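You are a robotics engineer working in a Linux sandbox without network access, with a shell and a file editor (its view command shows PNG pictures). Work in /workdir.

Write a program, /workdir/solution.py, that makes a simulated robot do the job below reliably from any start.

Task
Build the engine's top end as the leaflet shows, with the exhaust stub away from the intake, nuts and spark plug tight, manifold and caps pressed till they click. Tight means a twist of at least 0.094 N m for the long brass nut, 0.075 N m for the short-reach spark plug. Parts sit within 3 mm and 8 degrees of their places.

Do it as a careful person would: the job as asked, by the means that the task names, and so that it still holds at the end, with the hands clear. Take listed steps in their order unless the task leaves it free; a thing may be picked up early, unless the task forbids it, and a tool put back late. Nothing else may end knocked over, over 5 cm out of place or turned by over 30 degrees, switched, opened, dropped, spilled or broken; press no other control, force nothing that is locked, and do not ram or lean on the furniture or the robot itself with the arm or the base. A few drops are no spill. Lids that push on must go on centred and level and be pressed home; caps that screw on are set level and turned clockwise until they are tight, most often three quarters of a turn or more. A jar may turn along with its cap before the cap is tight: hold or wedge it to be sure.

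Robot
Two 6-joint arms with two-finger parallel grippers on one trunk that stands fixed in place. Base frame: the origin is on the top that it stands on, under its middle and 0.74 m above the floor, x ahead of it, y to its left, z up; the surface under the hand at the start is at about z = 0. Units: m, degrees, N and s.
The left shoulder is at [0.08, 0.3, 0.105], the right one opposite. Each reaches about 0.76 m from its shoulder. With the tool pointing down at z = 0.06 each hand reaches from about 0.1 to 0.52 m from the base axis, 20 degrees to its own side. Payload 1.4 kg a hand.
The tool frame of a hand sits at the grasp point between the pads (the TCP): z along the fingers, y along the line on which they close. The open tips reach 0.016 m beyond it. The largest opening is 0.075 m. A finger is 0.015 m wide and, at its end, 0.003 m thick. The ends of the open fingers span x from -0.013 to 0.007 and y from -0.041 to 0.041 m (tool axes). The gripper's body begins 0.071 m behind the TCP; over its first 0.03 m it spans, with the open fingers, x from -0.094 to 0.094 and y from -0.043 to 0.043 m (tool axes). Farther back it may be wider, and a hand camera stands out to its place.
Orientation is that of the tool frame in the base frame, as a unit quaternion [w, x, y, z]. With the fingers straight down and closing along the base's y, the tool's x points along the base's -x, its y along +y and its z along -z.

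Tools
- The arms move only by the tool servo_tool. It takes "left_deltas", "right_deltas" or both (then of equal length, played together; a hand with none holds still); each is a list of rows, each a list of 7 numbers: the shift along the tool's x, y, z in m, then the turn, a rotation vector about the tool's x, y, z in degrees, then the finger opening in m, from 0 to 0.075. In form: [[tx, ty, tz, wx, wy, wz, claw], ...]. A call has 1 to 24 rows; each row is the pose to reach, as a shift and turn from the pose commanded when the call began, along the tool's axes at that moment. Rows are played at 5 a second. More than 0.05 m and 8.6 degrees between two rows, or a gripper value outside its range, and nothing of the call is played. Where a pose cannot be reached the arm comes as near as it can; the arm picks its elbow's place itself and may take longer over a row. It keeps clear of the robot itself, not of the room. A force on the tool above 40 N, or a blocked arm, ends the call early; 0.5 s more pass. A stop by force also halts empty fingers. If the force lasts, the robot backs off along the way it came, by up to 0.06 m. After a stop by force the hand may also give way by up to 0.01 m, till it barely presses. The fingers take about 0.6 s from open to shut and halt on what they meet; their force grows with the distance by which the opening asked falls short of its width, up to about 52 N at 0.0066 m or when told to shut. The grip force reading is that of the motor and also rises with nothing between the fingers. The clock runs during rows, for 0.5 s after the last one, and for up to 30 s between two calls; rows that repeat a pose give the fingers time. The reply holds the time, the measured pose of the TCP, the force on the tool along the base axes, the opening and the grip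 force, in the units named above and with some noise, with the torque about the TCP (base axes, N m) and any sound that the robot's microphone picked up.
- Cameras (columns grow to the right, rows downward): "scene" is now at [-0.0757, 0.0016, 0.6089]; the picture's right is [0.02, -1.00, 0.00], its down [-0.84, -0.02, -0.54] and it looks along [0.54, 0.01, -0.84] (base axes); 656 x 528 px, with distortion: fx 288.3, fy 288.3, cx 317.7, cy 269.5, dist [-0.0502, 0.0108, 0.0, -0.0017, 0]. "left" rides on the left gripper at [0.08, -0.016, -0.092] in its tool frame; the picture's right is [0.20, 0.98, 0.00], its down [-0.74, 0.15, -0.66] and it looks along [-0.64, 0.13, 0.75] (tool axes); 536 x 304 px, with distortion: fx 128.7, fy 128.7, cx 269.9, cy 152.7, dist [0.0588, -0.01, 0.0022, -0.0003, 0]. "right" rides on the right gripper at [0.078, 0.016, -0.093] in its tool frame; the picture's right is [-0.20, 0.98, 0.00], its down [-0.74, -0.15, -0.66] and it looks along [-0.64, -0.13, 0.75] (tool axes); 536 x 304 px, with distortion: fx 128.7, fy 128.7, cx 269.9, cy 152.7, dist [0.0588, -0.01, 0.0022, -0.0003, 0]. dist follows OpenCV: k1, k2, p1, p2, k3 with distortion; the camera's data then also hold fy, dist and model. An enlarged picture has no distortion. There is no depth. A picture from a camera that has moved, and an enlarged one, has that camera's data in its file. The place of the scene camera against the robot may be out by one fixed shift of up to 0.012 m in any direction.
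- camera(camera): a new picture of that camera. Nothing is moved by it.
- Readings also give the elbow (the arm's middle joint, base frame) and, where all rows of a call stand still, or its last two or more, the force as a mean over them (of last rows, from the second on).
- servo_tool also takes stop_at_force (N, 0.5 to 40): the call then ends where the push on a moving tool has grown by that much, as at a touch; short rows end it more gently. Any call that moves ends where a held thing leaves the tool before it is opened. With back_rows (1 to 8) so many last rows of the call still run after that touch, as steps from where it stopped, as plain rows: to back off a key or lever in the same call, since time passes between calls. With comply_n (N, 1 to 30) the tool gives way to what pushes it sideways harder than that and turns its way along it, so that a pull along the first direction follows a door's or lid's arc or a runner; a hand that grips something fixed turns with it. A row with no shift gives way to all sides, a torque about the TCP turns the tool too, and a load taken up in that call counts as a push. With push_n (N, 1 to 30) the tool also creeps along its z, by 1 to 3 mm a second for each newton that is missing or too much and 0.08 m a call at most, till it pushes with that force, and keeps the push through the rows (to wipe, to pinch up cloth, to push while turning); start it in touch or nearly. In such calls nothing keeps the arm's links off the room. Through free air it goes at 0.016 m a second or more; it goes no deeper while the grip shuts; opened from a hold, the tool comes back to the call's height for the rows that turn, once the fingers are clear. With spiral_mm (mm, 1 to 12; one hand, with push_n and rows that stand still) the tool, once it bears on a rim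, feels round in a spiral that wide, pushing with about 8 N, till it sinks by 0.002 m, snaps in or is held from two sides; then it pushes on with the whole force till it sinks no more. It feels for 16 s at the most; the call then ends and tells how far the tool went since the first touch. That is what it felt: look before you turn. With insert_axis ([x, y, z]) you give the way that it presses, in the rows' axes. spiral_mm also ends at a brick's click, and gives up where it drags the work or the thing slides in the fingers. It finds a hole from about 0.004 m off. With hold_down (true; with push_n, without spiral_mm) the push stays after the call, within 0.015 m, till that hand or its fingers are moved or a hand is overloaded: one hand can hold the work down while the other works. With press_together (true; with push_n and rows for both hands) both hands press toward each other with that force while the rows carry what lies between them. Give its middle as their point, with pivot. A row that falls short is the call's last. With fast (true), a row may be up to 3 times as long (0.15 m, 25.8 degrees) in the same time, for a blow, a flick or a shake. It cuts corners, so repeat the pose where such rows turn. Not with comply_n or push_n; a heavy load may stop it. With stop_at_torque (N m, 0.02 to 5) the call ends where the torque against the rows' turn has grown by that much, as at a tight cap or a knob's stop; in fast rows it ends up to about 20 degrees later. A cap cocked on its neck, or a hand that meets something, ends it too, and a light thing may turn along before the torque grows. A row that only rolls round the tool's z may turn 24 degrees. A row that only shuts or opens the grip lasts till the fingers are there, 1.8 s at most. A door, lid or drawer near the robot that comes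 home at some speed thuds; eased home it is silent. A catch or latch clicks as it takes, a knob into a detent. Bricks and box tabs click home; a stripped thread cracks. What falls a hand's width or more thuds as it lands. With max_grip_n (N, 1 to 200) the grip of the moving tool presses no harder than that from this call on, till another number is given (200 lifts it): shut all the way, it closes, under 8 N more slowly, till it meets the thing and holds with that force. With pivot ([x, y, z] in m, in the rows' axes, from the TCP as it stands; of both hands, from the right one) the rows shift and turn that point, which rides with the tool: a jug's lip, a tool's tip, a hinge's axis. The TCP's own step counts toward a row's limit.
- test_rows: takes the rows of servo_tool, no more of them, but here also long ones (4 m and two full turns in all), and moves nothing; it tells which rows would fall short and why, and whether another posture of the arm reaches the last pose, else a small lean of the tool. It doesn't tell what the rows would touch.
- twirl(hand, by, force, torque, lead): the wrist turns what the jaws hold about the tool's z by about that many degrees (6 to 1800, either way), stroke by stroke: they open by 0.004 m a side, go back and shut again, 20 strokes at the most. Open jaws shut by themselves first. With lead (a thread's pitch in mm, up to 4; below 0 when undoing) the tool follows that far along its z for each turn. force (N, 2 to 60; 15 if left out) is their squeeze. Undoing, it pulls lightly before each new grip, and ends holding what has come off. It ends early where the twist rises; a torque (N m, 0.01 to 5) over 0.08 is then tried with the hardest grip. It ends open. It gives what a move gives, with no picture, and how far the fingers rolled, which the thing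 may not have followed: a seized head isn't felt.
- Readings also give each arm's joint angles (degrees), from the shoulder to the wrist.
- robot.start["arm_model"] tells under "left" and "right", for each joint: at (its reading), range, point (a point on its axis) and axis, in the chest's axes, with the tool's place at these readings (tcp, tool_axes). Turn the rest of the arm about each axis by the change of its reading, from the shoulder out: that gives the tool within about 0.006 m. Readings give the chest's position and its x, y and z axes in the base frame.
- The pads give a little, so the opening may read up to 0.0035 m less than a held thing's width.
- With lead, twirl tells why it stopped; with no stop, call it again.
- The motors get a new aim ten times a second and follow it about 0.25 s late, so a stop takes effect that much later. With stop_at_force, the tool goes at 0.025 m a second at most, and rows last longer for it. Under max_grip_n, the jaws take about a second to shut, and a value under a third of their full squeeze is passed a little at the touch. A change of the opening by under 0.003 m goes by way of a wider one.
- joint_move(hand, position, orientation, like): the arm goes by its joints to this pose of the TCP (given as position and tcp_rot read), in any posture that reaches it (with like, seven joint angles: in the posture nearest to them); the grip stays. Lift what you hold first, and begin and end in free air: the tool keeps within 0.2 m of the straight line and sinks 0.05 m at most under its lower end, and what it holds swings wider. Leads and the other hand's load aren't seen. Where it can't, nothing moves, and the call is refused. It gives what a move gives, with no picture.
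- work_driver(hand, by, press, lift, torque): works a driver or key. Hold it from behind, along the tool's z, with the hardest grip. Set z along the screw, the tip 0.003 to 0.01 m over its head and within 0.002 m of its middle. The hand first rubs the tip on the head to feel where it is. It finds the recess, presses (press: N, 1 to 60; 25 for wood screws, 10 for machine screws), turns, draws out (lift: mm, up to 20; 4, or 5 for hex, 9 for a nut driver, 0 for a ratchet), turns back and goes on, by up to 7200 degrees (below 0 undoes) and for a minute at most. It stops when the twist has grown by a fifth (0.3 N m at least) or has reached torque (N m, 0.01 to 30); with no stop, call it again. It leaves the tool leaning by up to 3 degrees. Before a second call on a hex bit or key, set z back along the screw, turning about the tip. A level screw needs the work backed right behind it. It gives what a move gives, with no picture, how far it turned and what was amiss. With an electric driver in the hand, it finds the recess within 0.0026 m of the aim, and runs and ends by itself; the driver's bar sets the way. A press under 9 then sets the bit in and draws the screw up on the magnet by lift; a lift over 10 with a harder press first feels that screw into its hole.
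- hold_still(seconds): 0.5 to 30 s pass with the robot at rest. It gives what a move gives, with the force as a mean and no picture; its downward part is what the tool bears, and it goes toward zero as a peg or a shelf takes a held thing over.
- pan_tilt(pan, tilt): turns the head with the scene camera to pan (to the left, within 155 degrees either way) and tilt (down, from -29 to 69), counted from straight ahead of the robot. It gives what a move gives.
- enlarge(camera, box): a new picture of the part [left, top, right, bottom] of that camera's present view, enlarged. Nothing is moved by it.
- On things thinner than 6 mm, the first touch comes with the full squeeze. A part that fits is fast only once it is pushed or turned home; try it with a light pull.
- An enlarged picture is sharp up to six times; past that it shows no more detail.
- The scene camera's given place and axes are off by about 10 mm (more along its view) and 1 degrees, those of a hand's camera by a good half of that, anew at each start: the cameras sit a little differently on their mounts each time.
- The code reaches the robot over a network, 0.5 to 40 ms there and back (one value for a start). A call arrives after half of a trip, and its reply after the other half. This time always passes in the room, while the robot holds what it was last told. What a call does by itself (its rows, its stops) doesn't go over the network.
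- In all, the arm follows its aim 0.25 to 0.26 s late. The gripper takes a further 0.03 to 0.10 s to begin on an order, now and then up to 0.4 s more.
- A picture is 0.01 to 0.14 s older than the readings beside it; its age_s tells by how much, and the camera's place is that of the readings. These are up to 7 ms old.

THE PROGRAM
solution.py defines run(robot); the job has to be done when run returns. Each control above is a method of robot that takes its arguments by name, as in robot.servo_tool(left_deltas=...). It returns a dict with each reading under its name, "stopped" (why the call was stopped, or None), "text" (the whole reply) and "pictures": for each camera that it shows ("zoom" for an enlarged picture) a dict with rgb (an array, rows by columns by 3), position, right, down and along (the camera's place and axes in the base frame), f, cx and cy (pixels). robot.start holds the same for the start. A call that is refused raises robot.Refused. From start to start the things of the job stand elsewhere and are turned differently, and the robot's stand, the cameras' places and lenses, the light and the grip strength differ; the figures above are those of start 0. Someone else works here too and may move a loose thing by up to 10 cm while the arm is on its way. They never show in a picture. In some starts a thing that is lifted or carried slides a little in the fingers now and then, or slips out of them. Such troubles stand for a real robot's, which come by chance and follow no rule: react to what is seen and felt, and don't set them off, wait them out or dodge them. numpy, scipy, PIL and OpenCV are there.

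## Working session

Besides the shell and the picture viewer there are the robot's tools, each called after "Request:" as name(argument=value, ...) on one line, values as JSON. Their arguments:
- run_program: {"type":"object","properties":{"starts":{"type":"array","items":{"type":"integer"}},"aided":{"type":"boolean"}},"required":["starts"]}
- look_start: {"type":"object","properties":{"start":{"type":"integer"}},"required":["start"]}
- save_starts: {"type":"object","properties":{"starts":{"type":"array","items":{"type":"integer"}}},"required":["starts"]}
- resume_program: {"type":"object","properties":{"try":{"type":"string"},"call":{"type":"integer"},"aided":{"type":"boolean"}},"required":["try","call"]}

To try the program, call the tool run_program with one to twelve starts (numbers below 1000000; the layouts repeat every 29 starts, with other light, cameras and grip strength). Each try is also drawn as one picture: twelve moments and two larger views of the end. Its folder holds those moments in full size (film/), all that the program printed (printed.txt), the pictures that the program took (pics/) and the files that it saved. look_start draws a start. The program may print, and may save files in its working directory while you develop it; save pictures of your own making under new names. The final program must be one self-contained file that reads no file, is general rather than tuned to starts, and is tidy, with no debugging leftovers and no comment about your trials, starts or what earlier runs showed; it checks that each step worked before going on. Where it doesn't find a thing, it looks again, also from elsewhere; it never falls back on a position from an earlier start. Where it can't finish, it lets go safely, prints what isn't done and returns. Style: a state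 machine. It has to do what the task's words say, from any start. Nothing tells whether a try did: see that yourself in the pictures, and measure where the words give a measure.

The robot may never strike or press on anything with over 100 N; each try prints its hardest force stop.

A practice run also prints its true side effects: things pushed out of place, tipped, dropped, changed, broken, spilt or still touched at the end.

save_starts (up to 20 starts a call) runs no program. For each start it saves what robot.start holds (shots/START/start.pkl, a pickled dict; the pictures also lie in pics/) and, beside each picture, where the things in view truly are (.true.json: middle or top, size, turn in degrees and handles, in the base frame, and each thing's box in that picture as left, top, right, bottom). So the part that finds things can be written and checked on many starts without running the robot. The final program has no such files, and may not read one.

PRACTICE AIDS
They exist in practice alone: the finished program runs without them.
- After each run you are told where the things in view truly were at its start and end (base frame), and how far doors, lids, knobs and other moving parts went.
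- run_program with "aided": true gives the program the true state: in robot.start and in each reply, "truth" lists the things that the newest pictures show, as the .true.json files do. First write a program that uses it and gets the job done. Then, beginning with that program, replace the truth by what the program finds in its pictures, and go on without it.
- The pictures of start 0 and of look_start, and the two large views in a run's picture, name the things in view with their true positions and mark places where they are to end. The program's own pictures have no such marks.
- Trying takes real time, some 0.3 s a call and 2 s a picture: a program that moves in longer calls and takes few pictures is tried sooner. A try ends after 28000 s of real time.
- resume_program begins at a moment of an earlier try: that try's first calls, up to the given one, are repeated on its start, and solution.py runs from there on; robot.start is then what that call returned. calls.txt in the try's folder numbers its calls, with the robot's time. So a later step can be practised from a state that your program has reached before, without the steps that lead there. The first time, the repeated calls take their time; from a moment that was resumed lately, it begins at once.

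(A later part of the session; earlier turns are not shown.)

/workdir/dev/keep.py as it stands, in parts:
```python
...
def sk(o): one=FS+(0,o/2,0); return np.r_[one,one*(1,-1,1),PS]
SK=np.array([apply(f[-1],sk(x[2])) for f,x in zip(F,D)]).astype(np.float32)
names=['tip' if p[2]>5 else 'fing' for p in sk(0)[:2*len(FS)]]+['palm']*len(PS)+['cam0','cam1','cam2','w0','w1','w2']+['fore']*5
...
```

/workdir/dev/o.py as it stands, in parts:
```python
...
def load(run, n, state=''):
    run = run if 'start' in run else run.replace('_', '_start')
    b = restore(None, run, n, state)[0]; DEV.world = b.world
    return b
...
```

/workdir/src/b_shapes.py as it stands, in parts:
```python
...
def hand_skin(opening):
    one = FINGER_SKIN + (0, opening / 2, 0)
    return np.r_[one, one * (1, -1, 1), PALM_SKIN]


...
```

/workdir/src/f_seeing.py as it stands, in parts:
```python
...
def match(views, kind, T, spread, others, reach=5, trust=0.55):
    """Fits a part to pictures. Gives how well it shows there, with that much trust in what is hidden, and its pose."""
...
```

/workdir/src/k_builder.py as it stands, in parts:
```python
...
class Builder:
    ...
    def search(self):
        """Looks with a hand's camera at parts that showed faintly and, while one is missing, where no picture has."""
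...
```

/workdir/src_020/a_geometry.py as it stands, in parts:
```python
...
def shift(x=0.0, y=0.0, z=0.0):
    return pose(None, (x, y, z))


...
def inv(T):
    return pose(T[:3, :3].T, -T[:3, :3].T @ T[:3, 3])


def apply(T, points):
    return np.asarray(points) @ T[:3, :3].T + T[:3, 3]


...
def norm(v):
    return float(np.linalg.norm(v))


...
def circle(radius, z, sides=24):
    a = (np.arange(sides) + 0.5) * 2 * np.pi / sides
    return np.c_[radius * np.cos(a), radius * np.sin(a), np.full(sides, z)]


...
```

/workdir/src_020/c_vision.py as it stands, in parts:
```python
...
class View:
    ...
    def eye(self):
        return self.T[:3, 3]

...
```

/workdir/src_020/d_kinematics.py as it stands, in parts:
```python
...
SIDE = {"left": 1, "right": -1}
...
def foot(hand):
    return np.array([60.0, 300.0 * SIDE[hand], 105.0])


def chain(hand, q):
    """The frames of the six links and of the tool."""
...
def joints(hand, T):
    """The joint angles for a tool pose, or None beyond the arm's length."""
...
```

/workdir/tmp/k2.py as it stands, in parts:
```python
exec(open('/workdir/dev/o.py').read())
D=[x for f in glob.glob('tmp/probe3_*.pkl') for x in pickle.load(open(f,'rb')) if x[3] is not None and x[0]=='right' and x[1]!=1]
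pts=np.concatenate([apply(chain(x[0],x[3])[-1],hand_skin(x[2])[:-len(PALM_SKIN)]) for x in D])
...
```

View /workdir/tmp/a.png

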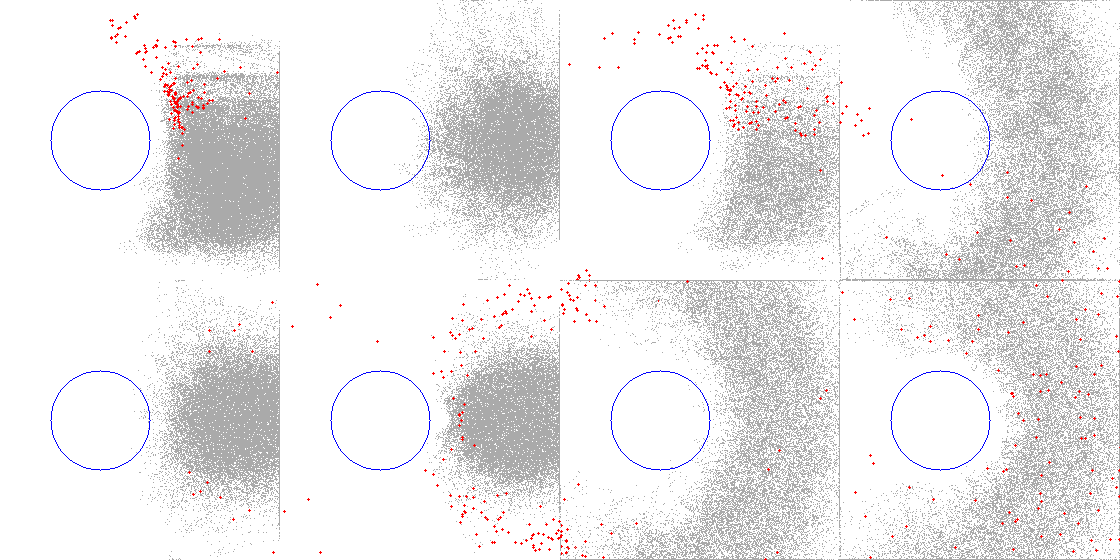

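```bash
cd /workdir && cat > dev/keep3.py <<'E'
exec(open('/workdir/dev/o.py').read())
from scipy.optimize import least_squares
D=[x for f in glob.glob('tmp/probe3_*.pkl') for x in pickle.load(open(f,'rb')) if x[3] is not None]
D=[x for x in D if x[4][2]<5 and x[1]==0]
Q=[joints(x[0],shift(*6*x[5])@chain(x[0],x[3])[-1]) for x in D]
F=np.array([chain(x[0],x[3]) for x in D]+[chain(x[0],q) for x,q in zip(D,Q)]); n=len(D); N=2*n; O=np.array([x[2]/2 for x in D]*2); M=np.array([-SIDE[x[0]] for x in D]*2)
A0=(np.linalg.inv(F[:,0])@F[:,-1])[:,:3]; A1=(np.linalg.inv(F[:,1])@F[:,-1])[:,:3]
def model(x,nf,npm,nc,soft,detail=False):
    b=x[:8]; h=x[8:].reshape(-1,4)
    P=[];R=[]
    for i,(a,y,z,r) in enumerate(h):
        for s in ((1,-1) if i<nf+npm else (M,)):
            P.append(np.c_[np.full(N,a),s*(y+(O if i<nf else 0*O)),np.full(N,z),np.ones(N)]); R.append(r)
    P=np.stack(P,2); R=np.array(R)
    p0=A0@P; p1=A1@P
    X,Y,Z=p0[:,0],p0[:,1],p0[:,2]
    d=[np.sqrt(X*X+Y*Y+np.maximum(abs(Z-b[0])-abs(b[1]),0)**2)-b[2],
       np.sqrt((X-b[3])**2+(Z-b[4])**2+np.maximum(abs(Y)-abs(b[5]),0)**2)-b[6],
       np.sqrt(p1[:,0]**2+p1[:,1]**2+np.maximum(abs(p1[:,2]-132)-132,0)**2)-b[7]]
    d=(np.stack(d,1)-R).reshape(N,-1); m=d.min(1)
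    if detail: return [divmod(int(k),len(R)) for k in d.argmin(1)[:n]]
    f=m-soft*np.log(np.exp(-(d-m[:,None])/soft).sum(1))
    s=(f[n:]-f[:n])/6
    return np.r_[f[:n]/np.clip(s+0.2,0.25,1),6*np.maximum(0.25-s,0)]
rng=np.random.default_rng(int(sys.argv[1])); t0=time.time(); best={}
while time.time()-t0<float(sys.argv[2]):
    nf,npm,nc=[(2,1,1),(3,2,2),(4,3,3)][rng.choice(3)]
    b=np.array([-60,40,40,20,0,10,45,35.])
    h=np.r_[[(-5+0.4*z,10,z,10) for z in np.linspace(5,-70,nf)],[(-44,25,-100-20*k,25) for k in range(npm)],[(85-20*k,18,-100,15) for k in range(nc)]]
    x0=np.r_[b,(h+rng.normal(0,12,h.shape)*(1,1,1,.2)).ravel()]; x=x0.copy()
    for soft in (3,0.3):
        r=least_squares(lambda x:np.r_[model(x,nf,npm,nc,soft),0.1*(x-x0)],x+0.01,loss='cauchy' if soft<2 else 'soft_l1',f_scale=3,max_nfev=20,diff_step=1e-4); x=r.x
    res=model(x,nf,npm,nc,0.01)[:n]; key=nf
    if r.cost<best.get(key,(1e9,))[0]:
        best[key]=(r.cost,x,np.percentile(res,(1,5,25,50,75,95,99)),collections.Counter(model(x,nf,npm,nc,1,True)))
np.set_printoptions(precision=1,suppress=True,linewidth=200)
for k,(c,x,p,n) in sorted(best.items()): print(k,round(c),p);print(x[:8]);print(str(x[8:].reshape(-1,4)).replace('\n',''));print([e for e in sorted(n.items()) if e[1]>9])
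E
export OMP_NUM_THREADS=1; python3 dev/keep3.py 0 200 > tmp/k0.txt & python3 dev/keep3.py 1 200 > tmp/k1.txt; wait; cat tmp/k0.txt tmp/k1.txt
```

```text
2 9820 [-22.9 -13.7  -3.7   1.5  16.   39.5  63.4]
[-69.1  48.4  50.7  47.5 -39.6 -10.1  33.7  54.2]
[[  13.8   29.2    9.2  -10.8] [ -35.    -2.9  -59.5    6.9] [ -36.8   14.4  -84.1   59. ] [  70.1   17.3 -145.4   27.7]]
[((1, 0), 86), ((1, 1), 110), ((1, 4), 61), ((1, 5), 72), ((2, 0), 36), ((2, 1), 26), ((2, 4), 156), ((2, 5), 140), ((2, 6), 299)]
3 9874 [-26.2 -17.3  -4.    1.2  14.4  45.7  71.5]
[-58.   36.3  53.1  34.7 -16.   -0.1  49.8  39. ]
[[   4.9   25.    17.   -12. ] [  -7.9   25.1  -34.5    9.5] [ -23.4   31.9  -80.3   20.2] [ -57.4   10.   -73.3   45. ] [ -35.7   10.6 -127.8   23.8] [  79.4   20.5 -132.1   29.8] [  48.4   11.7  -88.5   22.6]]
[((1, 0), 43), ((1, 1), 48), ((1, 2), 153), ((1, 3), 154), ((1, 4), 60), ((1, 5), 68), ((1, 6), 56), ((1, 7), 52), ((1, 10), 13), ((1, 11), 108), ((2, 10), 225)]
4 8683 [-35.4 -17.   -2.7   0.9  10.6  27.7  60.8]
[-29.6   8.5  47.4  68.9 -63.1  36.1  13.8  43.7]
[[  15.9    3.3   28.   -19. ] [  14.1   32.6   15.2   -0.4] [  -9.8    6.1  -80.6    8.2] [ -28.5    4.7  -60.8   12.3] [ -58.8    7.4  -71.9   63.9] [  -4.6   44.7  -58.    25.7] [ -45.1   36.  -150.9   27.6] [  74.7   18.8 -142.7   33.3] [  20.5   20.3  -63.5   24.3] [  -0.9   52.4  -63.9   18.4]]
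[((0, 2), 22), ((0, 3), 20), ((1, 2), 118), ((1, 3), 111), ((1, 8), 36), ((1, 9), 42), ((1, 10), 33), ((1, 11), 31), ((1, 15), 18), ((2, 2), 33), ((2, 3), 33), ((2, 8), 46), ((2, 9), 37), ((2, 10), 59), ((2, 11), 70), ((2, 14), 246), ((2, 15), 16), ((2, 16), 20)]
2 9832 [-33.  -19.7  -5.1   0.8  10.1  28.4  70.3]
[-12.6  28.6  60.   68.1 -55.4 -35.   21.6  33.5]
[[  22.1   35.4   15.3   -7.3] [ -25.6  -11.1  -82.4   10.1] [ -32.4   28.7  -69.1   47.2] [  92.    20.9 -105.5   12.7]]
[((0, 0), 86), ((0, 1), 90), ((0, 4), 50), ((0, 5), 37), ((0, 6), 98), ((1, 0), 133), ((1, 1), 106), ((1, 4), 142), ((1, 5), 144), ((2, 6), 109)]
3 9653 [-35.3 -16.7  -2.7   1.2  15.9  41.2  65.2]
[-66.5  46.5  -6.1  32.  -51.8   0.2  40.   39.2]
[[   1.8    7.1   27.7    8.3] [ -12.1 -109.5  -95.5 -203.6] [ -36.7   -6.8  -76.1   15.4] [ -70.3   38.6  -64.2   37. ] [  -1.4   52.1  -53.3   21.4] [  75.5   17.4 -148.4   39. ] [  48.    16.1  -71.7   21.5]]
[((1, 0), 110), ((1, 1), 127), ((1, 6), 28), ((1, 7), 36), ((1, 8), 78), ((1, 9), 91), ((1, 11), 18), ((2, 6), 49), ((2, 7), 36), ((2, 8), 82), ((2, 9), 60), ((2, 10), 241), ((2, 11), 41)]
4 9572 [-24.5 -14.3  -2.8   1.1  16.8  45.6  75.6]
[-37.7  16.5  54.   42.4  -6.4  -0.2  33.6  39.9]
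[[   0.3   23.7   14.3    2.5] [ -10.    23.1  -41.8   21.5] [ -70.6   14.4  -20.9    9.1] [ -53.2    3.6  -54.     6.8] [ -70.3   29.2  -65.    30.7] [ -18.9   42.8  -88.1   27.3] [ -32.1   14.1 -142.2   24.7] [  99.7   15.8 -147.7   15.8] [  57.9   18.   -99.3   29.2] [  20.5    8.6 -104.8   -0.1]]
[((0, 0), 32), ((0, 1), 29), ((1, 0), 35), ((1, 1), 37), ((1, 2), 151), ((1, 3), 157), ((1, 8), 46), ((1, 9), 42), ((1, 10), 49), ((1, 11), 58), ((1, 15), 90), ((2, 14), 136), ((2, 15), 111)]
```

```bash
cd /workdir && cat > dev/keep4.py <<'E'
exec(open('/workdir/dev/o.py').read())
D=[x for f in glob.glob('tmp/probe3_*.pkl') for x in pickle.load(open(f,'rb')) if x[3] is not None]
D=[x for x in D if x[4][2]<5 and x[1]==0]
rows=[]
for x in D:
    f=chain(x[0],x[3]); sk=np.r_[hand_skin(x[2])]; P=apply(inv(f[1])@f[-1],sk); c=apply(inv(f[1])@f[-1],(86,-17*SIDE[x[0]],-101))
    d=np.linalg.norm(P,axis=1); up=np.hypot(P[:,0],P[:,1])+100*(P[:,2]<20)
    sh=apply(inv(f[-1]),f[1][:3,3])
    rows.append(np.r_[d.min(),up.min(),norm(c-(0,0,np.clip(c[2],0,264))),x[3],sh,x[2],f[-1][:3,3]-foot(x[0])])
rows=np.array(rows); np.set_printoptions(formatter={'float':lambda v:'%4.0f'%v},linewidth=200)
print(np.percentile(rows[:,:3],(0,5,25,50,75,95,100),axis=0).T)
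sel=rows[(rows[:,0]>68)&(rows[:,2]>75)]; print(len(sel)); print(sel[:25])
import cv2
img=np.full((420,1260,3),255,np.uint8)
for r,x in zip(rows,D):
    if r[2]<70: continue
    sh=r[9:12]; c={20:(255,0,0),32:(0,160,0),70:(0,0,255)}[x[2]]
    if sh[0]<10: cv2.circle(img,(int(20+2*abs(sh[1])),int(300+2*sh[2])),2,c,-1)
    if abs(sh[1])<50: cv2.circle(img,(int(450+2*sh[0]),int(300+2*sh[2])),2,c,-1)
    if -75<sh[2]<-45: cv2.circle(img,(int(1000+2*sh[0]),int(400-2*abs(sh[1]))),2,c,-1)
for p in hand_skin(20):
    for u,v in ((20+2*abs(p[1]),300+2*p[2]),(450+2*p[0],300+2*p[2]),(1000+2*p[0],400-2*abs(p[1]))): cv2.circle(img,(int(u),int(v)),0,(99,99,99),-1)
cv2.imwrite('tmp/a.png',img)
E
python3 dev/keep4.py
```

```text
[[  38   51   66   76  100  128  248]
 [  47   69   85  120  155  201  233]
 [  43   48   64  115  162  217  308]]
436
[[ 108  117   78  -27   24   40   73  -19   24  114  -17  -19   32   64  -74  -86]
 [  73   77  113  -46  -26   40   83   -1  -49   25   86   10   20   44  -99    2]
 [  70   82  164  -40  -11   46   76   -5   71    4  -99  -18   20   95  -45  -54]
 [  96  123  192  -66    1   41   72   -3  -82  -31  149  -16   70   12 -155  -69]
 [  72  165  173    3    2   52   68    8   68  -15 -115  -50   32   82   67  -89]
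 [ 114  127   77   70   26   27   83   -5    0  118   18   36   20   59  116  -58]
 [  68  160  150    6  -26   51   66   -1   60   21 -109  -50   20  119   49  -53]
 [  85  179  159  -40  -18   52   65   -4  -75  -19  128  -55   20   63 -126  -68]
 [ 106  113  172  -82    2   40   73  -27   81   49 -134  -28   20  -18 -145  -71]
 [  98  100  130  -42   28   36   79    2  -53   46  112   11   32   54  -88  -87]
 [  92   94  120   34   16   38   75   21  -61   79  104  -13   70   85   84  -85]
 [  94  190  181  -73   -8   51   62   10   65   -1 -138  -62   20  102 -104  -81]
 [  99  197  206  -78   -9   47   67    7 -106  -68  141  -41   20   10 -159  -81]
 [  72   79  176   48  -10   46   82  -17  101  -14  -98  -13   20   75   70  -56]
 [ 116  115  135 -130   26   35   75    8   32   81 -108    1   20  -36 -117  -85]
 [ 121  118  159   69    4   34   78   17  -74   48  136    4   20   49  145  -55]
 [ 124  118  132   86   25   29   83  -11  -43   39  131   30   20   71  127  -59]
 [  74  158  166   40  -28   56   61   -0   72   -5 -118  -71   20   76  116  -68]
 [ 248  208  185   82   30    2   78    4  -45  175  200   28   20   59  272  -69]
 [ 101  198  214  -91  -12   48   65  -16  104  -45 -145  -51   20   -8 -158  -81]
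 [ 105  114  134   71    5   43   65   -3   41   86 -105  -38   32   24  128  -87]
 [  69   81   96  -70    1   38   83    4  -43   48   68   16   20   16  -98  -31]
 [  82  169   90   64  -22   56   53   -3  -43   61  102  -89   20   96  108  -80]
 [  98  187  139  -73   -9   48   59   -2   46   71 -115  -61   32   66 -129  -80]
 [ 117  127  183  -77    2   40   71   10  -86   -6  154  -21   32   21 -151  -82]]
```

View /workdir/tmp/a.png

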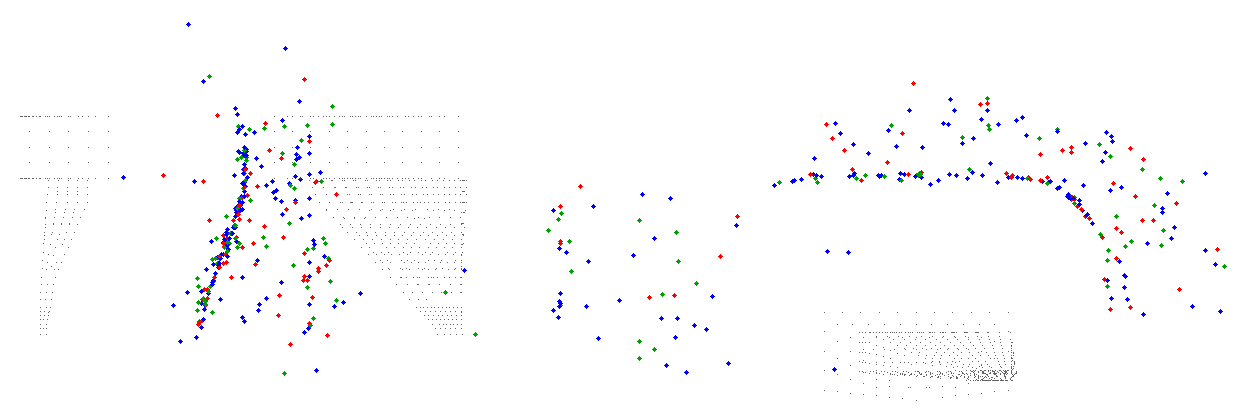

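```bash
cd /workdir && export OMP_NUM_THREADS=1; sed -i 's/sk(x\[2\])/sk(75)/' dev/keep.py && sed -i 's/x\[2\]\/2 for x in D/37.5 for x in D/' dev/keep3.py; timeout 560 python3 dev/keep.py > tmp/k0.txt & python3 dev/keep3.py 1 150 > tmp/k1.txt; wait; cat tmp/k0.txt tmp/k1.txt; sed -n 50,64p src/b_shapes.py
```

```text
1229 Counter({(0, "the robot's body"): 998, (2, "the robot's body"): 197, (1, "the robot's body"): 20, (1, 'the other arm'): 14}) [(4.0, 615), (3.0, 611), (5.0, 3)]
106 100
{'m': -15.4, 'mf': -0.4, 'mp': 5.7, 'a': 54.5, 'b': 71.2, 'ang': 140.9, 'top': 73.5, 'r1': 55.8, 'h1': 187.5, 'sy': 40.7, 'sy2': 35.7, 'sr': 73.2, 'sx': 10.1, 't0': 50.0, 'th0': 8.0, 't1': 68.2, 'th1': 77.3, 't2': 40.1, 'lean': 0.44, 'c0x': 75.8, 'c0y': 17.6, 'c0z': -72.8, 'c0r': 7.8, 'c1x': 87.1, 'c1y': 21.3, 'c1z': -106.5, 'c1r': 13.1, 'c2x': 61.5, 'c2y': 20.9, 'c2z': -117.0, 'c2r': 20.3, 'wr': 12.6, 'w2': 33.0, 'fr': 40.0, 'oth': 8.7}
('hull', 'cam0', ' body') 1 [-1.4 -1.4 -1.4 -1.4 -1.4]
('hull', 'cam2', ' body') 2 [-4.5 -4.5 -4.4 -4.3 -4.3]
('hull', 'fing', ' body') 289 [-17.8  -3.3   0.1   4.7  13. ]
('hull', 'fing', 'r arm') 5 [-6.2 -6.  -4.1  0.6  3.1]
('hull', 'palm', ' body') 29 [-12.2  -7.3  -1.6   4.8   8.4]
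('hull', 'palm', 'r arm') 1 [-2.4 -2.4 -2.4 -2.4 -2.4]
('hull', 'tip', ' body') 182 [-14.5  -5.5  -0.5   4.3  13.3]
('hull', 'tip', 'r arm') 2 [ 6.3  6.9  9.1 11.3 11.9]
('link1', 'cam0', ' body') 44 [-10.6  -5.4   0.2   8.   13.3]
('link1', 'cam1', ' body') 10 [-5.9 -3.3 -1.1  0.4  5. ]
('link1', 'cam1', 'r arm') 1 [-8.5 -8.5 -8.5 -8.5 -8.5]
('link1', 'cam2', ' body') 3 [-5.7 -5.5 -4.8 -2.1 -1.4]
('link1', 'fing', 'r arm') 1 [2.9 2.9 2.9 2.9 2.9]
('link1', 'palm', 'r arm') 2 [-17.1 -14.5  -4.5   5.5   8. ]
('link1', 'tip', ' body') 21 [-14.4  -5.9   0.2   5.4  13.6]
('link1', 'tip', 'r arm') 2 [5.1 5.1 5.3 5.4 5.5]
('sh', 'cam0', ' body') 115 [-7.2 -4.6  0.2  5.9 12.8]
('sh', 'cam1', ' body') 47 [-5.8 -4.4  0.9  5.2  8.4]
('sh', 'cam2', ' body') 30 [-3.3 -2.7  1.1  6.6  9. ]
('sh', 'fing', ' body') 374 [-7.3 -3.5 -0.3  3.5 11.5]
('sh', 'palm', ' body') 34 [-8.3 -5.8 -0.9  5.   7.9]
('sh', 'tip', ' body') 51 [-3.5 -2.6  0.  12.  19. ]
('t1', 'cam1', ' body') 1 [2.6 2.6 2.6 2.6 2.6]
('t1', 'cam2', ' body') 1 [-7.6 -7.6 -7.6 -7.6 -7.6]
('t1', 'fing', ' body') 58 [-5.1 -2.4  0.5  7.  13.8]
('t1', 'palm', ' body') 1 [2.3 2.3 2.3 2.3 2.3]
('t1', 'tip', ' body') 70 [-15.9  -6.4  -0.7   1.9   7.5]
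('t1', 'w2', ' body') 1 [-6.2 -6.2 -6.2 -6.2 -6.2]
('t2', 'cam0', ' body') 17 [-12.7  -9.7  -4.8   1.5   3.1]
('t2', 'cam1', ' body') 8 [-7.4 -5.7 -3.3  0.7  1.9]
('t2', 'fing', ' body') 6 [-1.2  0.2  4.3  8.9  9.5]
('t2', 'palm', ' body') 23 [-8.1 -6.8  1.   8.7 14.2]
('t2', 'tip', ' body') 17 [-5.5 -4.8  5.1  8.9  9.1]
('t2', 'w2', ' body') 4 [-3.1 -2.2  3.1 10.1 11.7]
2 8919 [-14.1  -6.6  -1.3   1.3  21.   52.4  82.6]
[-28.9   8.9  58.   74.4 -12.1  29.4  -5.9  50.6]
[[   5.4    3.8    0.9    0.9] [  -8.6    5.4  -62.1   23. ] [ -74.1   42.6  -63.3   21.6] [  67.8   16.6 -146.6   33.8]]
[((0, 0), 37), ((0, 1), 34), ((1, 2), 44), ((1, 3), 58), ((1, 4), 13), ((1, 5), 14), ((2, 0), 42), ((2, 1), 59), ((2, 2), 132), ((2, 3), 120), ((2, 4), 55), ((2, 5), 40), ((2, 6), 335)]
3 8832 [-13.2  -5.8  -1.2   1.5  21.2  51.4  78.4]
[-21.7  16.   62.4  38.6  -9.1   0.3  36.5  54.6]
[[   4.9    3.5    1.2   -3. ] [  -5.5    8.8  -59.8   14.1] [ -65.5  -24.2  -70.5   46.9] [ -55.6   21.4  -94.    23.5] [ -46.9   18.2 -121.6   22.2] [  79.3   17.4 -148.3   20.1] [  64.3   16.8 -133.2   25.6]]
[((0, 0), 38), ((0, 1), 38), ((1, 0), 18), ((1, 1), 29), ((1, 2), 66), ((1, 3), 77), ((1, 4), 35), ((1, 5), 33), ((2, 0), 32), ((2, 1), 34), ((2, 2), 91), ((2, 3), 78), ((2, 4), 47), ((2, 5), 38), ((2, 10), 167), ((2, 11), 169)]
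4 8904 [-13.1  -6.3  -1.4   1.3  21.7  51.7  79.1]
[-53.4  33.5  51.5  19.5  -1.7   0.   49.7  30.7]
[[   3.3    1.9    1.1    4.6] [ -54.     8.6  -14.4    4.8] [  -8.     4.   -60.6   25.2] [ -72.3    2.6  -66.    26.9] [ -33.6   16.4  -89.1   25.4] [ -46.1   23.3 -122.    24. ] [ -40.3   20.7 -127.9   23.4] [  75.2   18.6  -75.4   11.3] [  89.9   16.5 -118.3   20.5] [  52.    17.1 -111.4   10.8]]
[((0, 0), 34), ((0, 1), 34), ((1, 0), 61), ((1, 1), 78), ((1, 2), 16), ((1, 3), 12), ((1, 4), 167), ((1, 5), 164), ((1, 6), 60), ((1, 7), 52), ((1, 14), 143), ((1, 15), 38), ((2, 14), 31), ((2, 15), 96)]
    block(68, 200, 0, 2, 8).at(60, y).where(lambda x, y, z: (z > 1.9) & (abs(y) < 255)) for y in (-300, 300)]


# ---------------------------------------------------------------- the hand

def finger():
    """One finger in the tool's frame, with its pad on y = 0."""
    sections = ((-60, 8.0, -70.5, 4.4, 23.6, 2.6), (-49.0, 8.0, -65.5, 3.4, 23.6, 2.6), (-11.5, 5.3, -30.0, 0.8, 7.6, -0.5),
                (3.6, 5.5, -16.8, 0.0, 5.0, 0), (12.0, 5.5, -8.8, 0, 3.4, 0), (16, 5.5, -5.4, 0, 3.1, 0))
    rings = [np.array([(front - bevel, back, z), (rear, back, z), (rear, pad, z), (front, pad, z)])
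             for z, front, rear, pad, back, bevel in sections]
    return loft(rings + [np.broadcast_to(rings[-1].mean(0), (4, 3))], 2).where(lambda x, y, z: z > -50)


FINGER = finger()
```

```bash
cd /workdir && cat > dev/keep4.py <<'E'
exec(open('/workdir/dev/o.py').read())
D=[x for f in glob.glob('tmp/probe3_*.pkl') for x in pickle.load(open(f,'rb')) if x[3] is not None]
D=[x for x in D if x[4][2]<5 and x[1]==0]
import cv2
img=np.full((560,1200,3),255,np.uint8)
def put(u,v,c):
    k=(u>=0)&(u<1200)&(v>=0)&(v<560); img[v[k].astype(int),u[k].astype(int)]=c
for x in D:
    f=chain(x[0],x[3]); P=apply(f[-1],hand_skin(75))-foot(x[0])*(1,1,0); P[:,1]*=SIDE[x[0]]; P=P[(abs(P[:,:2])<150).all(1)]
    for k,(lo,hi) in enumerate(((0,15),(25,40),(50,65),(85,120))):
        S=P[(P[:,2]>lo)&(P[:,2]<hi)]; put(150+300*k+S[:,0],150-S[:,1],(120,120,120))
    for k,(lo,hi) in enumerate(((-40,30),(30,55))):
        S=P[(P[:,0]>lo)&(P[:,0]<hi)]; put(150+300*k+S[:,1],520-S[:,2],(120,120,120))
    for k,(lo,hi) in enumerate(((0,25),(65,95))):
        S=P[(abs(P[:,1])>lo)&(abs(P[:,1])<hi)]; put(750+300*k+S[:,0],520-S[:,2],(120,120,120))
for k in range(4):
    cv2.rectangle(img,(150+300*k-34,50),(150+300*k+34,250),(0,0,255),1); w=100 if k<2 else 34; cv2.rectangle(img,(150+300*k-w,500),(150+300*k+w,520),(0,0,255),1)
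cv2.imwrite('tmp/a.png',img)
E
python3 dev/keep4.py
```

```text
(no output)
```

View /workdir/tmp/a.png

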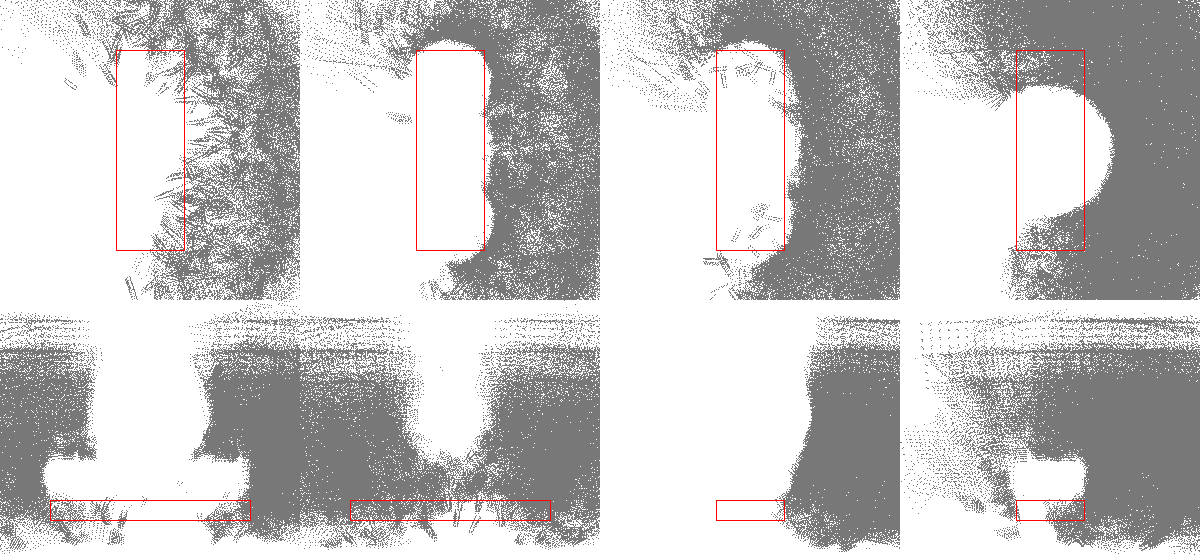

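```bash
cd /workdir && cat > dev/keep3.py <<'E'
exec(open('/workdir/dev/o.py').read())
from scipy.optimize import least_squares
D=[x for f in glob.glob('tmp/probe3_*.pkl') for x in pickle.load(open(f,'rb')) if x[3] is not None]
D=[x for x in D if x[4][2]<5 and 'other' not in x[4][1]]
F=np.array([chain(x[0],x[3]) for x in D]); N=len(D); M=np.array([-SIDE[x[0]] for x in D])
A1=(np.linalg.inv(F[:,1])@F[:,-1])[:,:3]
def edge(a,b,n): return np.linspace(a,b,n)
P0=dict(a=38,b=107,top=61,rc=20,sr=50,sy=5,sx=0,sz=0,ur=30,lr=50,t1=55,th=60,t2=28,lean=0.1,
  ax=5.5,ay=3,az=12,bx=-8,by=3,bz=12,cx=8,cy=24,cz=-55,dx=-68,dy=24,dz=-55,inner=3,
  c0x=80,c0y=18,c0z=-80,c0r=14,c1x=88,c1y=18,c1z=-110,c1r=20,c2x=55,c2y=18,c2z=-112,c2r=15,wr=35)
def model(P,detail=False):
    c=lambda k:np.array([P[k+e] for e in 'xyz'])
    one=np.r_[edge(c('a'),c('c'),7),edge(c('b'),c('d'),8),edge(c('c'),c('d'),6)[1:-1]]+(0,37.5,0)
    one=np.r_[one,[(4,44,-75),(4,44,-92),(-42,44,-92),(-88,44,-92),(-88,44,-61),(4,0,-61),(4,22,-61)]]
    loc=np.r_[one,one*(1,-1,1),[c('c0'),c('c1'),c('c2'),(-44,0,-115),(-44,0,-166)]]
    names=(['front']*7+['rear']*8+['root']*4+['palm']*7)*2+['c0','c1','c2','w','w']
    rad=np.r_[np.zeros(2*len(one)),P['c0r'],P['c1r'],P['c2r'],P['wr'],P['wr']]
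    L=np.repeat(np.c_[loc,np.ones(len(loc))].T[None],N,0); L[:,1]*=M[:,None]
    x,y,z=(F[:,-1,:3]@L).transpose(1,0,2); X,Y,Z=(A1@L).transpose(1,0,2)
    def comb(*ds):
        ds=np.array(ds); return np.sqrt((np.maximum(ds,0)**2).sum(0))+np.minimum(ds.max(0),0)
    dx,dy=abs(x-60),abs(abs(y)-300)
    out={'box':comb(comb(dx-P['a']+P['rc'],dy-P['b']+P['rc'])-P['rc'],z-P['top']),
         'l1':np.sqrt(dx*dx+dy*dy+(z-90)**2)-P['lr'],
         'sh':np.sqrt((X-P['sx'])**2+np.maximum(abs(Y)-P['sy'],0)**2+(Z-P['sz'])**2)-P['sr'],
         'up':np.sqrt(X*X+Y*Y+np.maximum(abs(Z-132)-132,0)**2)-P['ur'],
         't1':comb(np.hypot(x,y)-P['t1'],z-P['th']),'t2':np.hypot(x+P['lean']*np.maximum(z-100,0),y)-P['t2']}
    A=np.array(list(out.values()))-rad
    if detail:
        k=A.transpose(1,0,2).reshape(N,-1).argmin(1); return [(list(out)[i//len(rad)],names[i%len(rad)]) for i in k]
    return A.min((0,2))
K=list(P0); x0=np.array([P0[k] for k in K],float); sc=np.array([0.02 if k=='lean' else 1 for k in K])
f=lambda x:np.r_[model(dict(zip(K,x0+x*sc))),0.1*x]
r=least_squares(f,np.full(len(K),0.01),loss='soft_l1',f_scale=1.5,max_nfev=30,jac=lambda x:np.array([(f(x+0.2*e)-f0)/0.2 for f0 in [f(x)] for e in np.eye(len(K))]).T)
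P=dict(zip(K,x0+r.x*sc)); print({k:round(float(v),2 if k=='lean' else 1) for k,v in P.items()})
res=model(P); g=collections.defaultdict(list)
for k,e,x in zip(model(P,True),res,D): g[k].append(e)
for k,e in sorted(g.items()): print(k,len(e),np.percentile(e,(0,10,50,90,100)))
E
time python3 dev/keep3.py
```

```text
{'a': 45.1, 'b': 114.1, 'top': 65.4, 'rc': 39.6, 'sr': 101.5, 'sy': -20.2, 'sx': -40.8, 'sz': 22.8, 'ur': 45.5, 'lr': 50.0, 't1': 57.3, 'th': 56.1, 't2': 35.7, 'lean': 0.42, 'ax': 4.0, 'ay': 1.3, 'az': 7.7, 'bx': -4.6, 'by': 1.2, 'bz': 10.3, 'cx': 3.0, 'cy': 23.4, 'cz': -69.6, 'dx': -86.6, 'dy': 24.1, 'dz': -72.2, 'inner': 3.0, 'c0x': 83.4, 'c0y': 21.2, 'c0z': -94.7, 'c0r': -2.1, 'c1x': 92.1, 'c1y': 18.9, 'c1z': -109.4, 'c1r': 0.2, 'c2x': 51.5, 'c2y': -15.5, 'c2z': -94.0, 'c2r': -32.9, 'wr': 54.1}
('box', 'front') 326 [-42.4 -10.5  -0.1   4.4   7.6]
('box', 'palm') 1 [4.6 4.6 4.6 4.6 4.6]
('box', 'rear') 158 [-16.7  -2.4  -0.2   4.1   6.5]
('box', 'w') 1 [0. 0. 0. 0. 0.]
('sh', 'c0') 48 [-4.2 -2.1  0.7  3.1  3.8]
('sh', 'c1') 87 [-6.4 -2.5  0.3  3.5 10.1]
('sh', 'front') 216 [-5.6 -2.3  0.1  1.6  3.7]
('sh', 'palm') 1 [0. 0. 0. 0. 0.]
('sh', 'rear') 62 [-5.1 -3.3 -0.2  1.4  2.9]
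('sh', 'root') 50 [-2.5 -1.2  0.4  1.6  2.5]
('sh', 'w') 4 [-19.7 -17.3 -10.4  -7.2  -6.4]
('t1', 'c0') 1 [2.9 2.9 2.9 2.9 2.9]
('t1', 'c1') 1 [8.3 8.3 8.3 8.3 8.3]
('t1', 'front') 61 [-11.6  -2.3  -0.3   3.8   5.8]
('t1', 'palm') 1 [5.8 5.8 5.8 5.8 5.8]
('t1', 'rear') 37 [-3.4 -1.7 -0.2  1.9  3.4]
('t2', 'c0') 8 [-5.3 -4.6 -2.6 -1.3 -1.2]
('t2', 'c1') 12 [-5.4 -4.5 -2.5  1.2  3.4]
('t2', 'front') 19 [-12.4  -4.5   0.7   3.4   5. ]
('t2', 'palm') 15 [-6.6 -2.8  2.5  4.7  7.1]
('t2', 'rear') 39 [-9.3 -7.2  0.1  3.9  9.6]
('t2', 'root') 1 [0.5 0.5 0.5 0.5 0.5]
('t2', 'w') 11 [-25.1 -21.6   2.    7.5   9.6]
('up', 'c0') 6 [-3.8 -3.4 -1.7  0.3  1.4]
('up', 'c1') 46 [-3.9 -2.8  0.4  1.7 25.8]
real	0m24.822s
user	0m15.077s
sys	0m9.109s
```

```bash
cd /workdir && cat > dev/keep5.py <<'E'
exec(open('/workdir/dev/o.py').read())
def berth(hand,q,opening):
    f=chain(hand,q)
    one=np.r_[np.linspace((4,1,8),(3,23,-70),7),np.linspace((-5,1,10),(-87,24,-72),8),np.linspace((3,23,-70),(-87,24,-72),6)]+(0,opening/2,0)
    loc=np.r_[one,one*(1,-1,1),[(83,-21*SIDE[hand],-95),(92,-19*SIDE[hand],-110)]]
    p=apply(f[-1],loc); x,y,z=p.T; X,Y,Z=apply(inv(f[1]),p).T
    a=np.hypot(x-60,np.maximum(abs(abs(y)-300)-70,0))-45; b=z-65
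    c=np.hypot(x,y)-57; d=z-56
    comb=lambda a,b:np.hypot(np.maximum(a,0),np.maximum(b,0))+np.minimum(np.maximum(a,b),0)
    return min(comb(a,b).min(),comb(c,d).min(),np.sqrt((X+41)**2+(abs(Y)+20)**2+(Z-23)**2).min()-101.5,np.sqrt(X*X+Y*Y+np.minimum(Z,0)**2).min()-45.5)
for run,after in (('024_start11',780),('022_start9',0),('022_start10',0),('022_start4',0),('022_start3',0)):
  for hand in SIDE:
    ok,bad=[],[]
    for l in open(f'runs/{run}/notes.txt'):
        m=re.match(r'(\d+) \d+s tested (\w+) \[(.*?)\] (.*)',l)
        if not m or int(m[1])<after or m[2]!=hand: continue
        q=np.array(m[3].split(),float); v=[berth(hand,q,o) for o in (75,26)]
        if 'every row' in m[4]: ok.append(v)
        elif re.search(r'22 \(.*body',m[4]): bad.append(v)
    print(run,hand,len(ok),len(bad))
    for k in (0,1): print('  ',(75,26)[k],ok and np.percentile(np.array(ok)[:,k],(0,10,50)),bad and np.percentile(np.array(bad)[:,k],(50,90,100)))
E
python3 dev/keep5.py
```

```text
024_start11 left 44 0
   75 [67.9 67.9 71.6] []
   26 [81.8 81.8 89.8] []
024_start11 right 186 1717
   75 [-14.    0.8  30.1] [-28.2 -11.1   0. ]
   26 [-2.8  2.9 47.9] [-8.9 -2.3  6. ]
022_start9 left 76 32
   75 [68.9 68.9 75.6] [-28.5 -28.2 -28.2]
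   26 [85.8 85.8 93.3] [-11.   -9.7  -9.7]
022_start9 right 133 343
   75 [ 2.8 23.9 28.6] [-14.5  -0.5   9.8]
   26 [ 2.8 39.7 46.1] [-5.1  0.8  4.2]
022_start10 left 0 112
   75 [] [-25.7  -6.9  -5.4]
   26 [] [-28.8 -25.4 -23.6]
022_start10 right 24 355
   75 [28.5 28.6 38.7] [-33.1 -17.1  -3.6]
   26 [28.5 28.6 45.3] [-37.7 -28.6 -22.2]
022_start4 left 0 0
   75 [] []
   26 [] []
022_start4 right 0 72
   75 [] [-33.9 -21.5 -21.5]
   26 [] [-13.9  -6.8  -2.3]
022_start3 left 0 0
   75 [] []
   26 [] []
022_start3 right 2 2
   75 [-14.6 -14.5 -14. ] [4.2 4.3 4.3]
   26 [7.  7.2 7.6] [-1.7 -1.4 -1.3]
```

```bash
cd /workdir && sed -n 64,245p src/b_shapes.py; grep -n "room(" src/*.py | cut -c1-170
```

```text
FINGER = finger()
TIP = 17.0
TOE = np.array([(x, y, TIP) for x in (-6.5, -3, 0, 3, 6) for y in (0, 3)])
FINGER_SKIN = np.r_[TOE, [p for p in FINGER.dots(3.0) if 2 < p[2] < 15], [p for p in FINGER.dots(6.0) if p[2] <= 2]]
PALM = block(92, 88, -92, -61, step=100).at(-42)
PALM_SKIN = PALM.dots(10.0)
WRIST = PALM + prism(circle(40, -205, 8), -92, 200).at(-44) + block(80, 30, -112, -88, step=100).at(35)
LENS = block(40, 40, -28, -2, step=100)
LIMB = lathe([(0, -45), (45, -45), (45, 300), (0, 300)], 8, 400)
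PEDESTAL = prism(circle(50, 0, 8), 140, 400)
POLE = loft([circle(20, 100, 8), circle(20, 550, 8) - (68, 0, 0)], 500) + prism(circle(52, 0, 8), 50, 400)


def fingers(opening):
    one = FINGER.at(0, opening / 2)
    return one + one.moved(np.diag([1.0, -1, 1, 1]))


def toes(opening):
    one = TOE + (0, opening / 2, 0)
    return np.r_[one, one * (1, -1, 1)]


def hand_skin(opening):
    one = FINGER_SKIN + (0, opening / 2, 0)
    return np.r_[one, one * (1, -1, 1), PALM_SKIN]


# ---------------------------------------------------------------- the parts

Hold = collections.namedtuple("Hold", "width bottom top depth aside", defaults=[0.0])
Hold.__doc__ = """A band round a part for the pads, how deep the tips go past its top and how far beside the axis."""


class Kind:
    """A sort of part. Its frame lies in the middle of its underside as it is fitted.

    tints: the least and most of its colour (see tint); holds: the widest last; period: the turn about its axis that
    leaves it the same (0 if it is round); facets: the same for where it can be gripped; rests: the tilts about y at
    which it can lie; reversible: either end may go down."""

    def __init__(self, name, shape, tints, holds, period=0, facets=None, rests=(0,), reversible=False, mass=0.01,
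                 squeeze=200):
        self.name, self.shape, self.tints, self.period = name, shape, np.array(tints), period
        self.holds = [Hold(*each) for each in holds]
        self.facets = period if facets is None else facets
        self.rests, self.reversible, self.mass, self.squeeze = rests, reversible, mass, squeeze
        self.corners = np.unique(shape.faces.reshape(-1, 3).round(2), axis=0)
        self.height = float(self.corners[:, 2].max())
        self.middle = np.array([0, 0, self.height / 2])
        self.radius = float(np.linalg.norm(self.corners - self.middle, axis=1).max())
        self.skin = shape.dots(max(4.0, self.radius / 7))
        self._sketches, self._rests = {}, {}

    def sketch(self, eye):
        """A rough outline as seen from an eye given in the part's frame."""
        key = tuple(np.round(6 * unit(eye - self.middle)))
        if key not in self._sketches:
            points, along = outline(self.shape, np.eye(4), self.middle + 300 * unit(np.array(key)), most=200)
            every = max(1, len(points) // 48)
            self._sketches[key] = points[::every], along[::every]
        return self._sketches[key]

    def resting(self, x, y, level, yaw, tilt):
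        """The pose in which the part lies on a level with its middle over (x, y)."""
        if (yaw, tilt) not in self._rests:
            T = turn(2, yaw) @ turn(1, tilt) @ turn(2, 30 if self.period == 60 else 0) @ shift(*-self.middle)
            self._rests[yaw, tilt] = shift(z=-self.underside(T)) @ T
        return shift(x, y, level) @ self._rests[yaw, tilt]

    def tilt(self, T):
        """How far the part is from standing as it is fitted."""
        return 90 - abs(90 - tilt_of(T)) if self.reversible else tilt_of(T)

    def underside(self, T):
        return float(apply(T, self.corners)[:, 2].min())


def tube(outer, inner, height, bevel):
    return lathe([(inner, 0), (outer - bevel, 0), (outer, bevel), (outer, height - bevel), (outer - bevel, height),
                  (inner, height), (inner, 0)], 24, 1.2)


def cup(outer, inner, height):
    return lathe([(0, height - 2), (inner, height - 2), (inner, 0), (outer, 0), (outer, height - 1),
                  (outer - 1, height), (0, height)], 32, 2).where(lambda x, y, z: (z < 1) | (np.hypot(x, y) > inner + 0.2))


def stud_holes(radius, z):
    return sum(rim(circle(radius, z, 16)).at(y, x) for x, y in STUDS)


def gasket(bore, hole):
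    return block(78, 58, 0, 1, 7) + rim(circle(bore, 1, 48)) + stud_holes(hole, 1)


STUB = lathe([(9.5, 39), (9.5, 54), (0, 54)], step=1).moved(shift(z=21) @ turn(1, 90))


def cylinder():
    holes = rim(circle(17, 0, 48)) + stud_holes(5.1, 0)
    return (block(78, 58, 0, 56, 7).where(lambda x, y, z: (z < 0.1) | (z > 55.9)) + STUB
            + holes.at(z=56) + holes.moved(turn(0, 180)))


def head():
    bosses = sum(lathe([(7.8, 7), (7.8, 23.6), (3.5, 23.6), (3.5, 7)], 16).at(y, x) for x, y in STUDS)
    bosses += lathe([(13.2, 7), (13.2, 23.8), (7.2, 23.8), (7.2, 7)], 32)
    fins = sum(block(76, 1.6, 7, 22.4, step=8).at(0, 7.1 * k) for k in (-1.5, -0.5, 0.5, 1.5))
    return block(78, 58, 0, 7, 7) + (bosses + fins).where(lambda x, y, z: z > 22.3) + stud_holes(3.5, 0).moved(turn(0, 180))


def plug():
    return (lathe([(0, 0), (5.5, 0), (6.1, 0.7), (6.1, 11.2), (9.5, 11.2), (9.5, 20.3)], step=2)
            + prism(circle(12.1, 20.3, 6), 29.8, 2).moved(turn(2, 30))
            + lathe([(5.8, 29.8), (5.1, 59), (4.2, 60.3), (2.5, 60.3), (2.5, 68), (0, 68)], 16, 2))


def reed():
    wedge = loft([oblong(0, 0, 0), oblong(2.4, 22.3, 0), oblong(16.5, 22.3, 20)], 1)
    petal = rim(oblong(14.8, 18.5, 0), 1.5).moved(shift(4.4, 0, 8.2) @ turn(1, 109.4))
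    wedge += petal + petal.moved(turn(2, 180))
    return wedge + lathe([(0, 20), (16, 20), (16, 22.7), (11, 22.7), (11, 35), (8.1, 35), (8.1, 22.7)], 32, 2)


def manifold():
    return lathe([(11.5, 17), (18.2, 11), (18.2, 0), (22, 0), (22, 13), (13.6, 19.5), (13.6, 34), (11.5, 34),
                  (11.5, 17)], 32).where(lambda x, y, z: (z < 0.1) | (z > 33.9) | (np.hypot(x, y) > np.interp(z, (11, 19.5), (21, 13))))


def nut():
    hole = rim(circle(3.2, 0, 16))
    return prism(circle(7.5, 0, 6), 18, 1.2).moved(turn(2, 30)) + hole.at(z=18) + hole.moved(turn(0, 180))


METAL, BLACK = ((-0.7, -0.4, -0.6), (3, 0.0, -0.05)), ((-4, -0.5, -0.6), (-0.25, 0.0, -0.05))
DOWEL = Kind("dowel", tube(4.85, 3.4, 19, 0.5), BLACK, [(9.7, 0, 19, 11)], rests=(0, 90), reversible=True)
BASE_GASKET = Kind("base gasket", gasket(18.3, 5.2), ((-1, -1.2, -0.3), (1, -0.35, 0.3)), [(58, 0, 1, 6, 22)], 180,
                   rests=(0, 11), reversible=True, squeeze=25)
CYLINDER = Kind("cylinder", cylinder(), METAL, [(58, 0, 56, 20)], 360, 180, rests=(0, -90, 180), mass=0.42)
HEAD_GASKET = Kind("head gasket", gasket(17.2, 3.4), ((-1.5, -0.3, -0.5), (2, 0.8, 1)), [(58, 0, 1, 6)], 180,
                   rests=(0, 11), reversible=True, squeeze=25)
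HEAD = Kind("head", head(), BLACK, [(58, 0, 7, 7)], 180, rests=(0, 90, 180), mass=0.15)
WASHER = Kind("washer", tube(7.5, 3.4, 3, 0.4), METAL, [(15, 0, 3, 5, -2.5)], rests=(0, 27, 90), reversible=True)
NUT = Kind("nut", nut(), ((-1.5, -0.2, 0.2), (1, 0.4, 1.5)), [(13, 0, 18, 12)], 60, 30, rests=(0, 90), reversible=True)
PLUG = Kind("spark plug", plug(), METAL, [(21, 20.3, 29.8, 12)], 60, 30, rests=(0, 82, 98), mass=0.05)
SUPPRESSOR = Kind("suppressor cap", cup(10, 6.5, 43), ((-1.5, 0.2, 0.15), (1, 1.1, 1.5)), [(20, 0, 43, 18)],
                  rests=(0, 90, 180))
REED = Kind("reed valve", reed(), ((-1.5, -0.4, -0.6), METAL[1]), [(21, 22.7, 35, 9), (32, 20, 22.7, 6.5)], 180, 0,
            rests=(0, 54, 112, 180))
MANIFOLD = Kind("manifold", manifold(), BLACK, [(27.2, 19.5, 34, 12), (44, 0, 13, 11)], rests=(0, 90, 112, 180))
DUST_CAP = Kind("red cap", cup(17.5, 14, 11.5), ((-1.5, 0.55, -0.5), (1, 2, 0.25)), [(35, 0, 11.5, 9)],
                rests=(0, 90, 180))


Thread = collections.namedtuple("Thread", "depth pitch tight")
Thread.__doc__ = """How far over its seat a thread takes, its pitch and the twist (N m) at which it is tight."""


class Step:
    """A part's place on the engine, the height at which its underside first meets its guide, and either its thread
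    or the least, the best and the most that it is left to slide down by itself. A part that clicks home is pressed on
    its top with the fingertips so far apart."""

    def __init__(self, kind, place, entry, thread=None, slide=(0, 0, 0), tips=None, yaw=90):
        self.kind, self.seat, self.entry = kind, shift(*place) @ turn(2, yaw), entry - place[2]
        self.thread, self.slide, self.tips, self.clicks = thread, slide, tips, tips is not None


STEPS = [*(Step(DOWEL, (x, y, 79.5), STUD_TOP, slide=(0, 3, 45)) for x, y in STUDS[:2]),
         Step(BASE_GASKET, (0, 0, DECK), STUD_TOP, slide=(7, 11, 35)),
         Step(CYLINDER, (0, 0, 85), STUD_TOP),
         Step(HEAD_GASKET, (0, 0, 141), STUD_TOP, slide=(7, 11, 15)),
         Step(HEAD, (0, 0, 142), STUD_TOP, slide=(0, 0, 4)),
         *(Step(WASHER, (x, y, 166), STUD_TOP, slide=(2, 2, 6)) for x, y in STUDS),
         *(Step(NUT, (x, y, 169), STUD_TOP, Thread(6.0, 1.0, 0.094)) for x, y in STUDS),
         Step(PLUG, (0, 0, 154.8), 166, Thread(5.2, 1.25, 0.075)),
         Step(SUPPRESSOR, (0, 0, 184.5), 222.8, slide=(3, 3, 11), tips=0),
         Step(REED, (0, INTAKE_Y, 59.5), INTAKE_TOP, slide=(0, 0, 12), yaw=0),
         Step(MANIFOLD, (0, INTAKE_Y, 74.2), 94.5, slide=(2, 2, 6), tips=20),
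         Step(DUST_CAP, (0, INTAKE_Y, 99.3), 108, slide=(3, 3, 3), tips=0)]
KINDS = (CYLINDER, HEAD, BASE_GASKET, HEAD_GASKET, MANIFOLD, DUST_CAP, SUPPRESSOR, PLUG, REED, NUT, WASHER, DOWEL)
src/h_planning.py:18:def room(arm, q, solids, opening, carried=None, shy=0.0):
src/h_planning.py:59:        return min(apart.min() - 40, room(arm, q, solids, opening, carried, 18))
src/h_planning.py:153:            if self.cost < math.inf and self._room(shift(z=9) @ self.tool, self.span, floors, walls) > -4:
src/h_planning.py:157:    def _room(self, tool, opening, floors, walls):
src/h_planning.py:159:        return min(room(self.arm, q, walls, opening), distances(floors, lens)[0] - 21) if leeway(q) >= 0.5 else -99
src/h_planning.py:181:                cost, tries = cost + crowding(min(tips, self._room(tool, opening, floors, walls))), tries - 1
src/h_planning.py:218:            return room(arm, q, solids, self.opening) + 2 if leeway(q) >= 1 else -99.0
src/h_planning.py:260:            options.append((strain(q) + crowding(room(arm, q, walls, 0) - 2), arm, tool, step))
src/i_surveying.py:127:        if leeway(q) > 2 and room(arm, q, solids, 20, shy=18) > 16:
src/k_builder.py:380:        if arm and room(arm, arm.q, self.world.solids(), arm.opening, arm.carried) < 8:
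```

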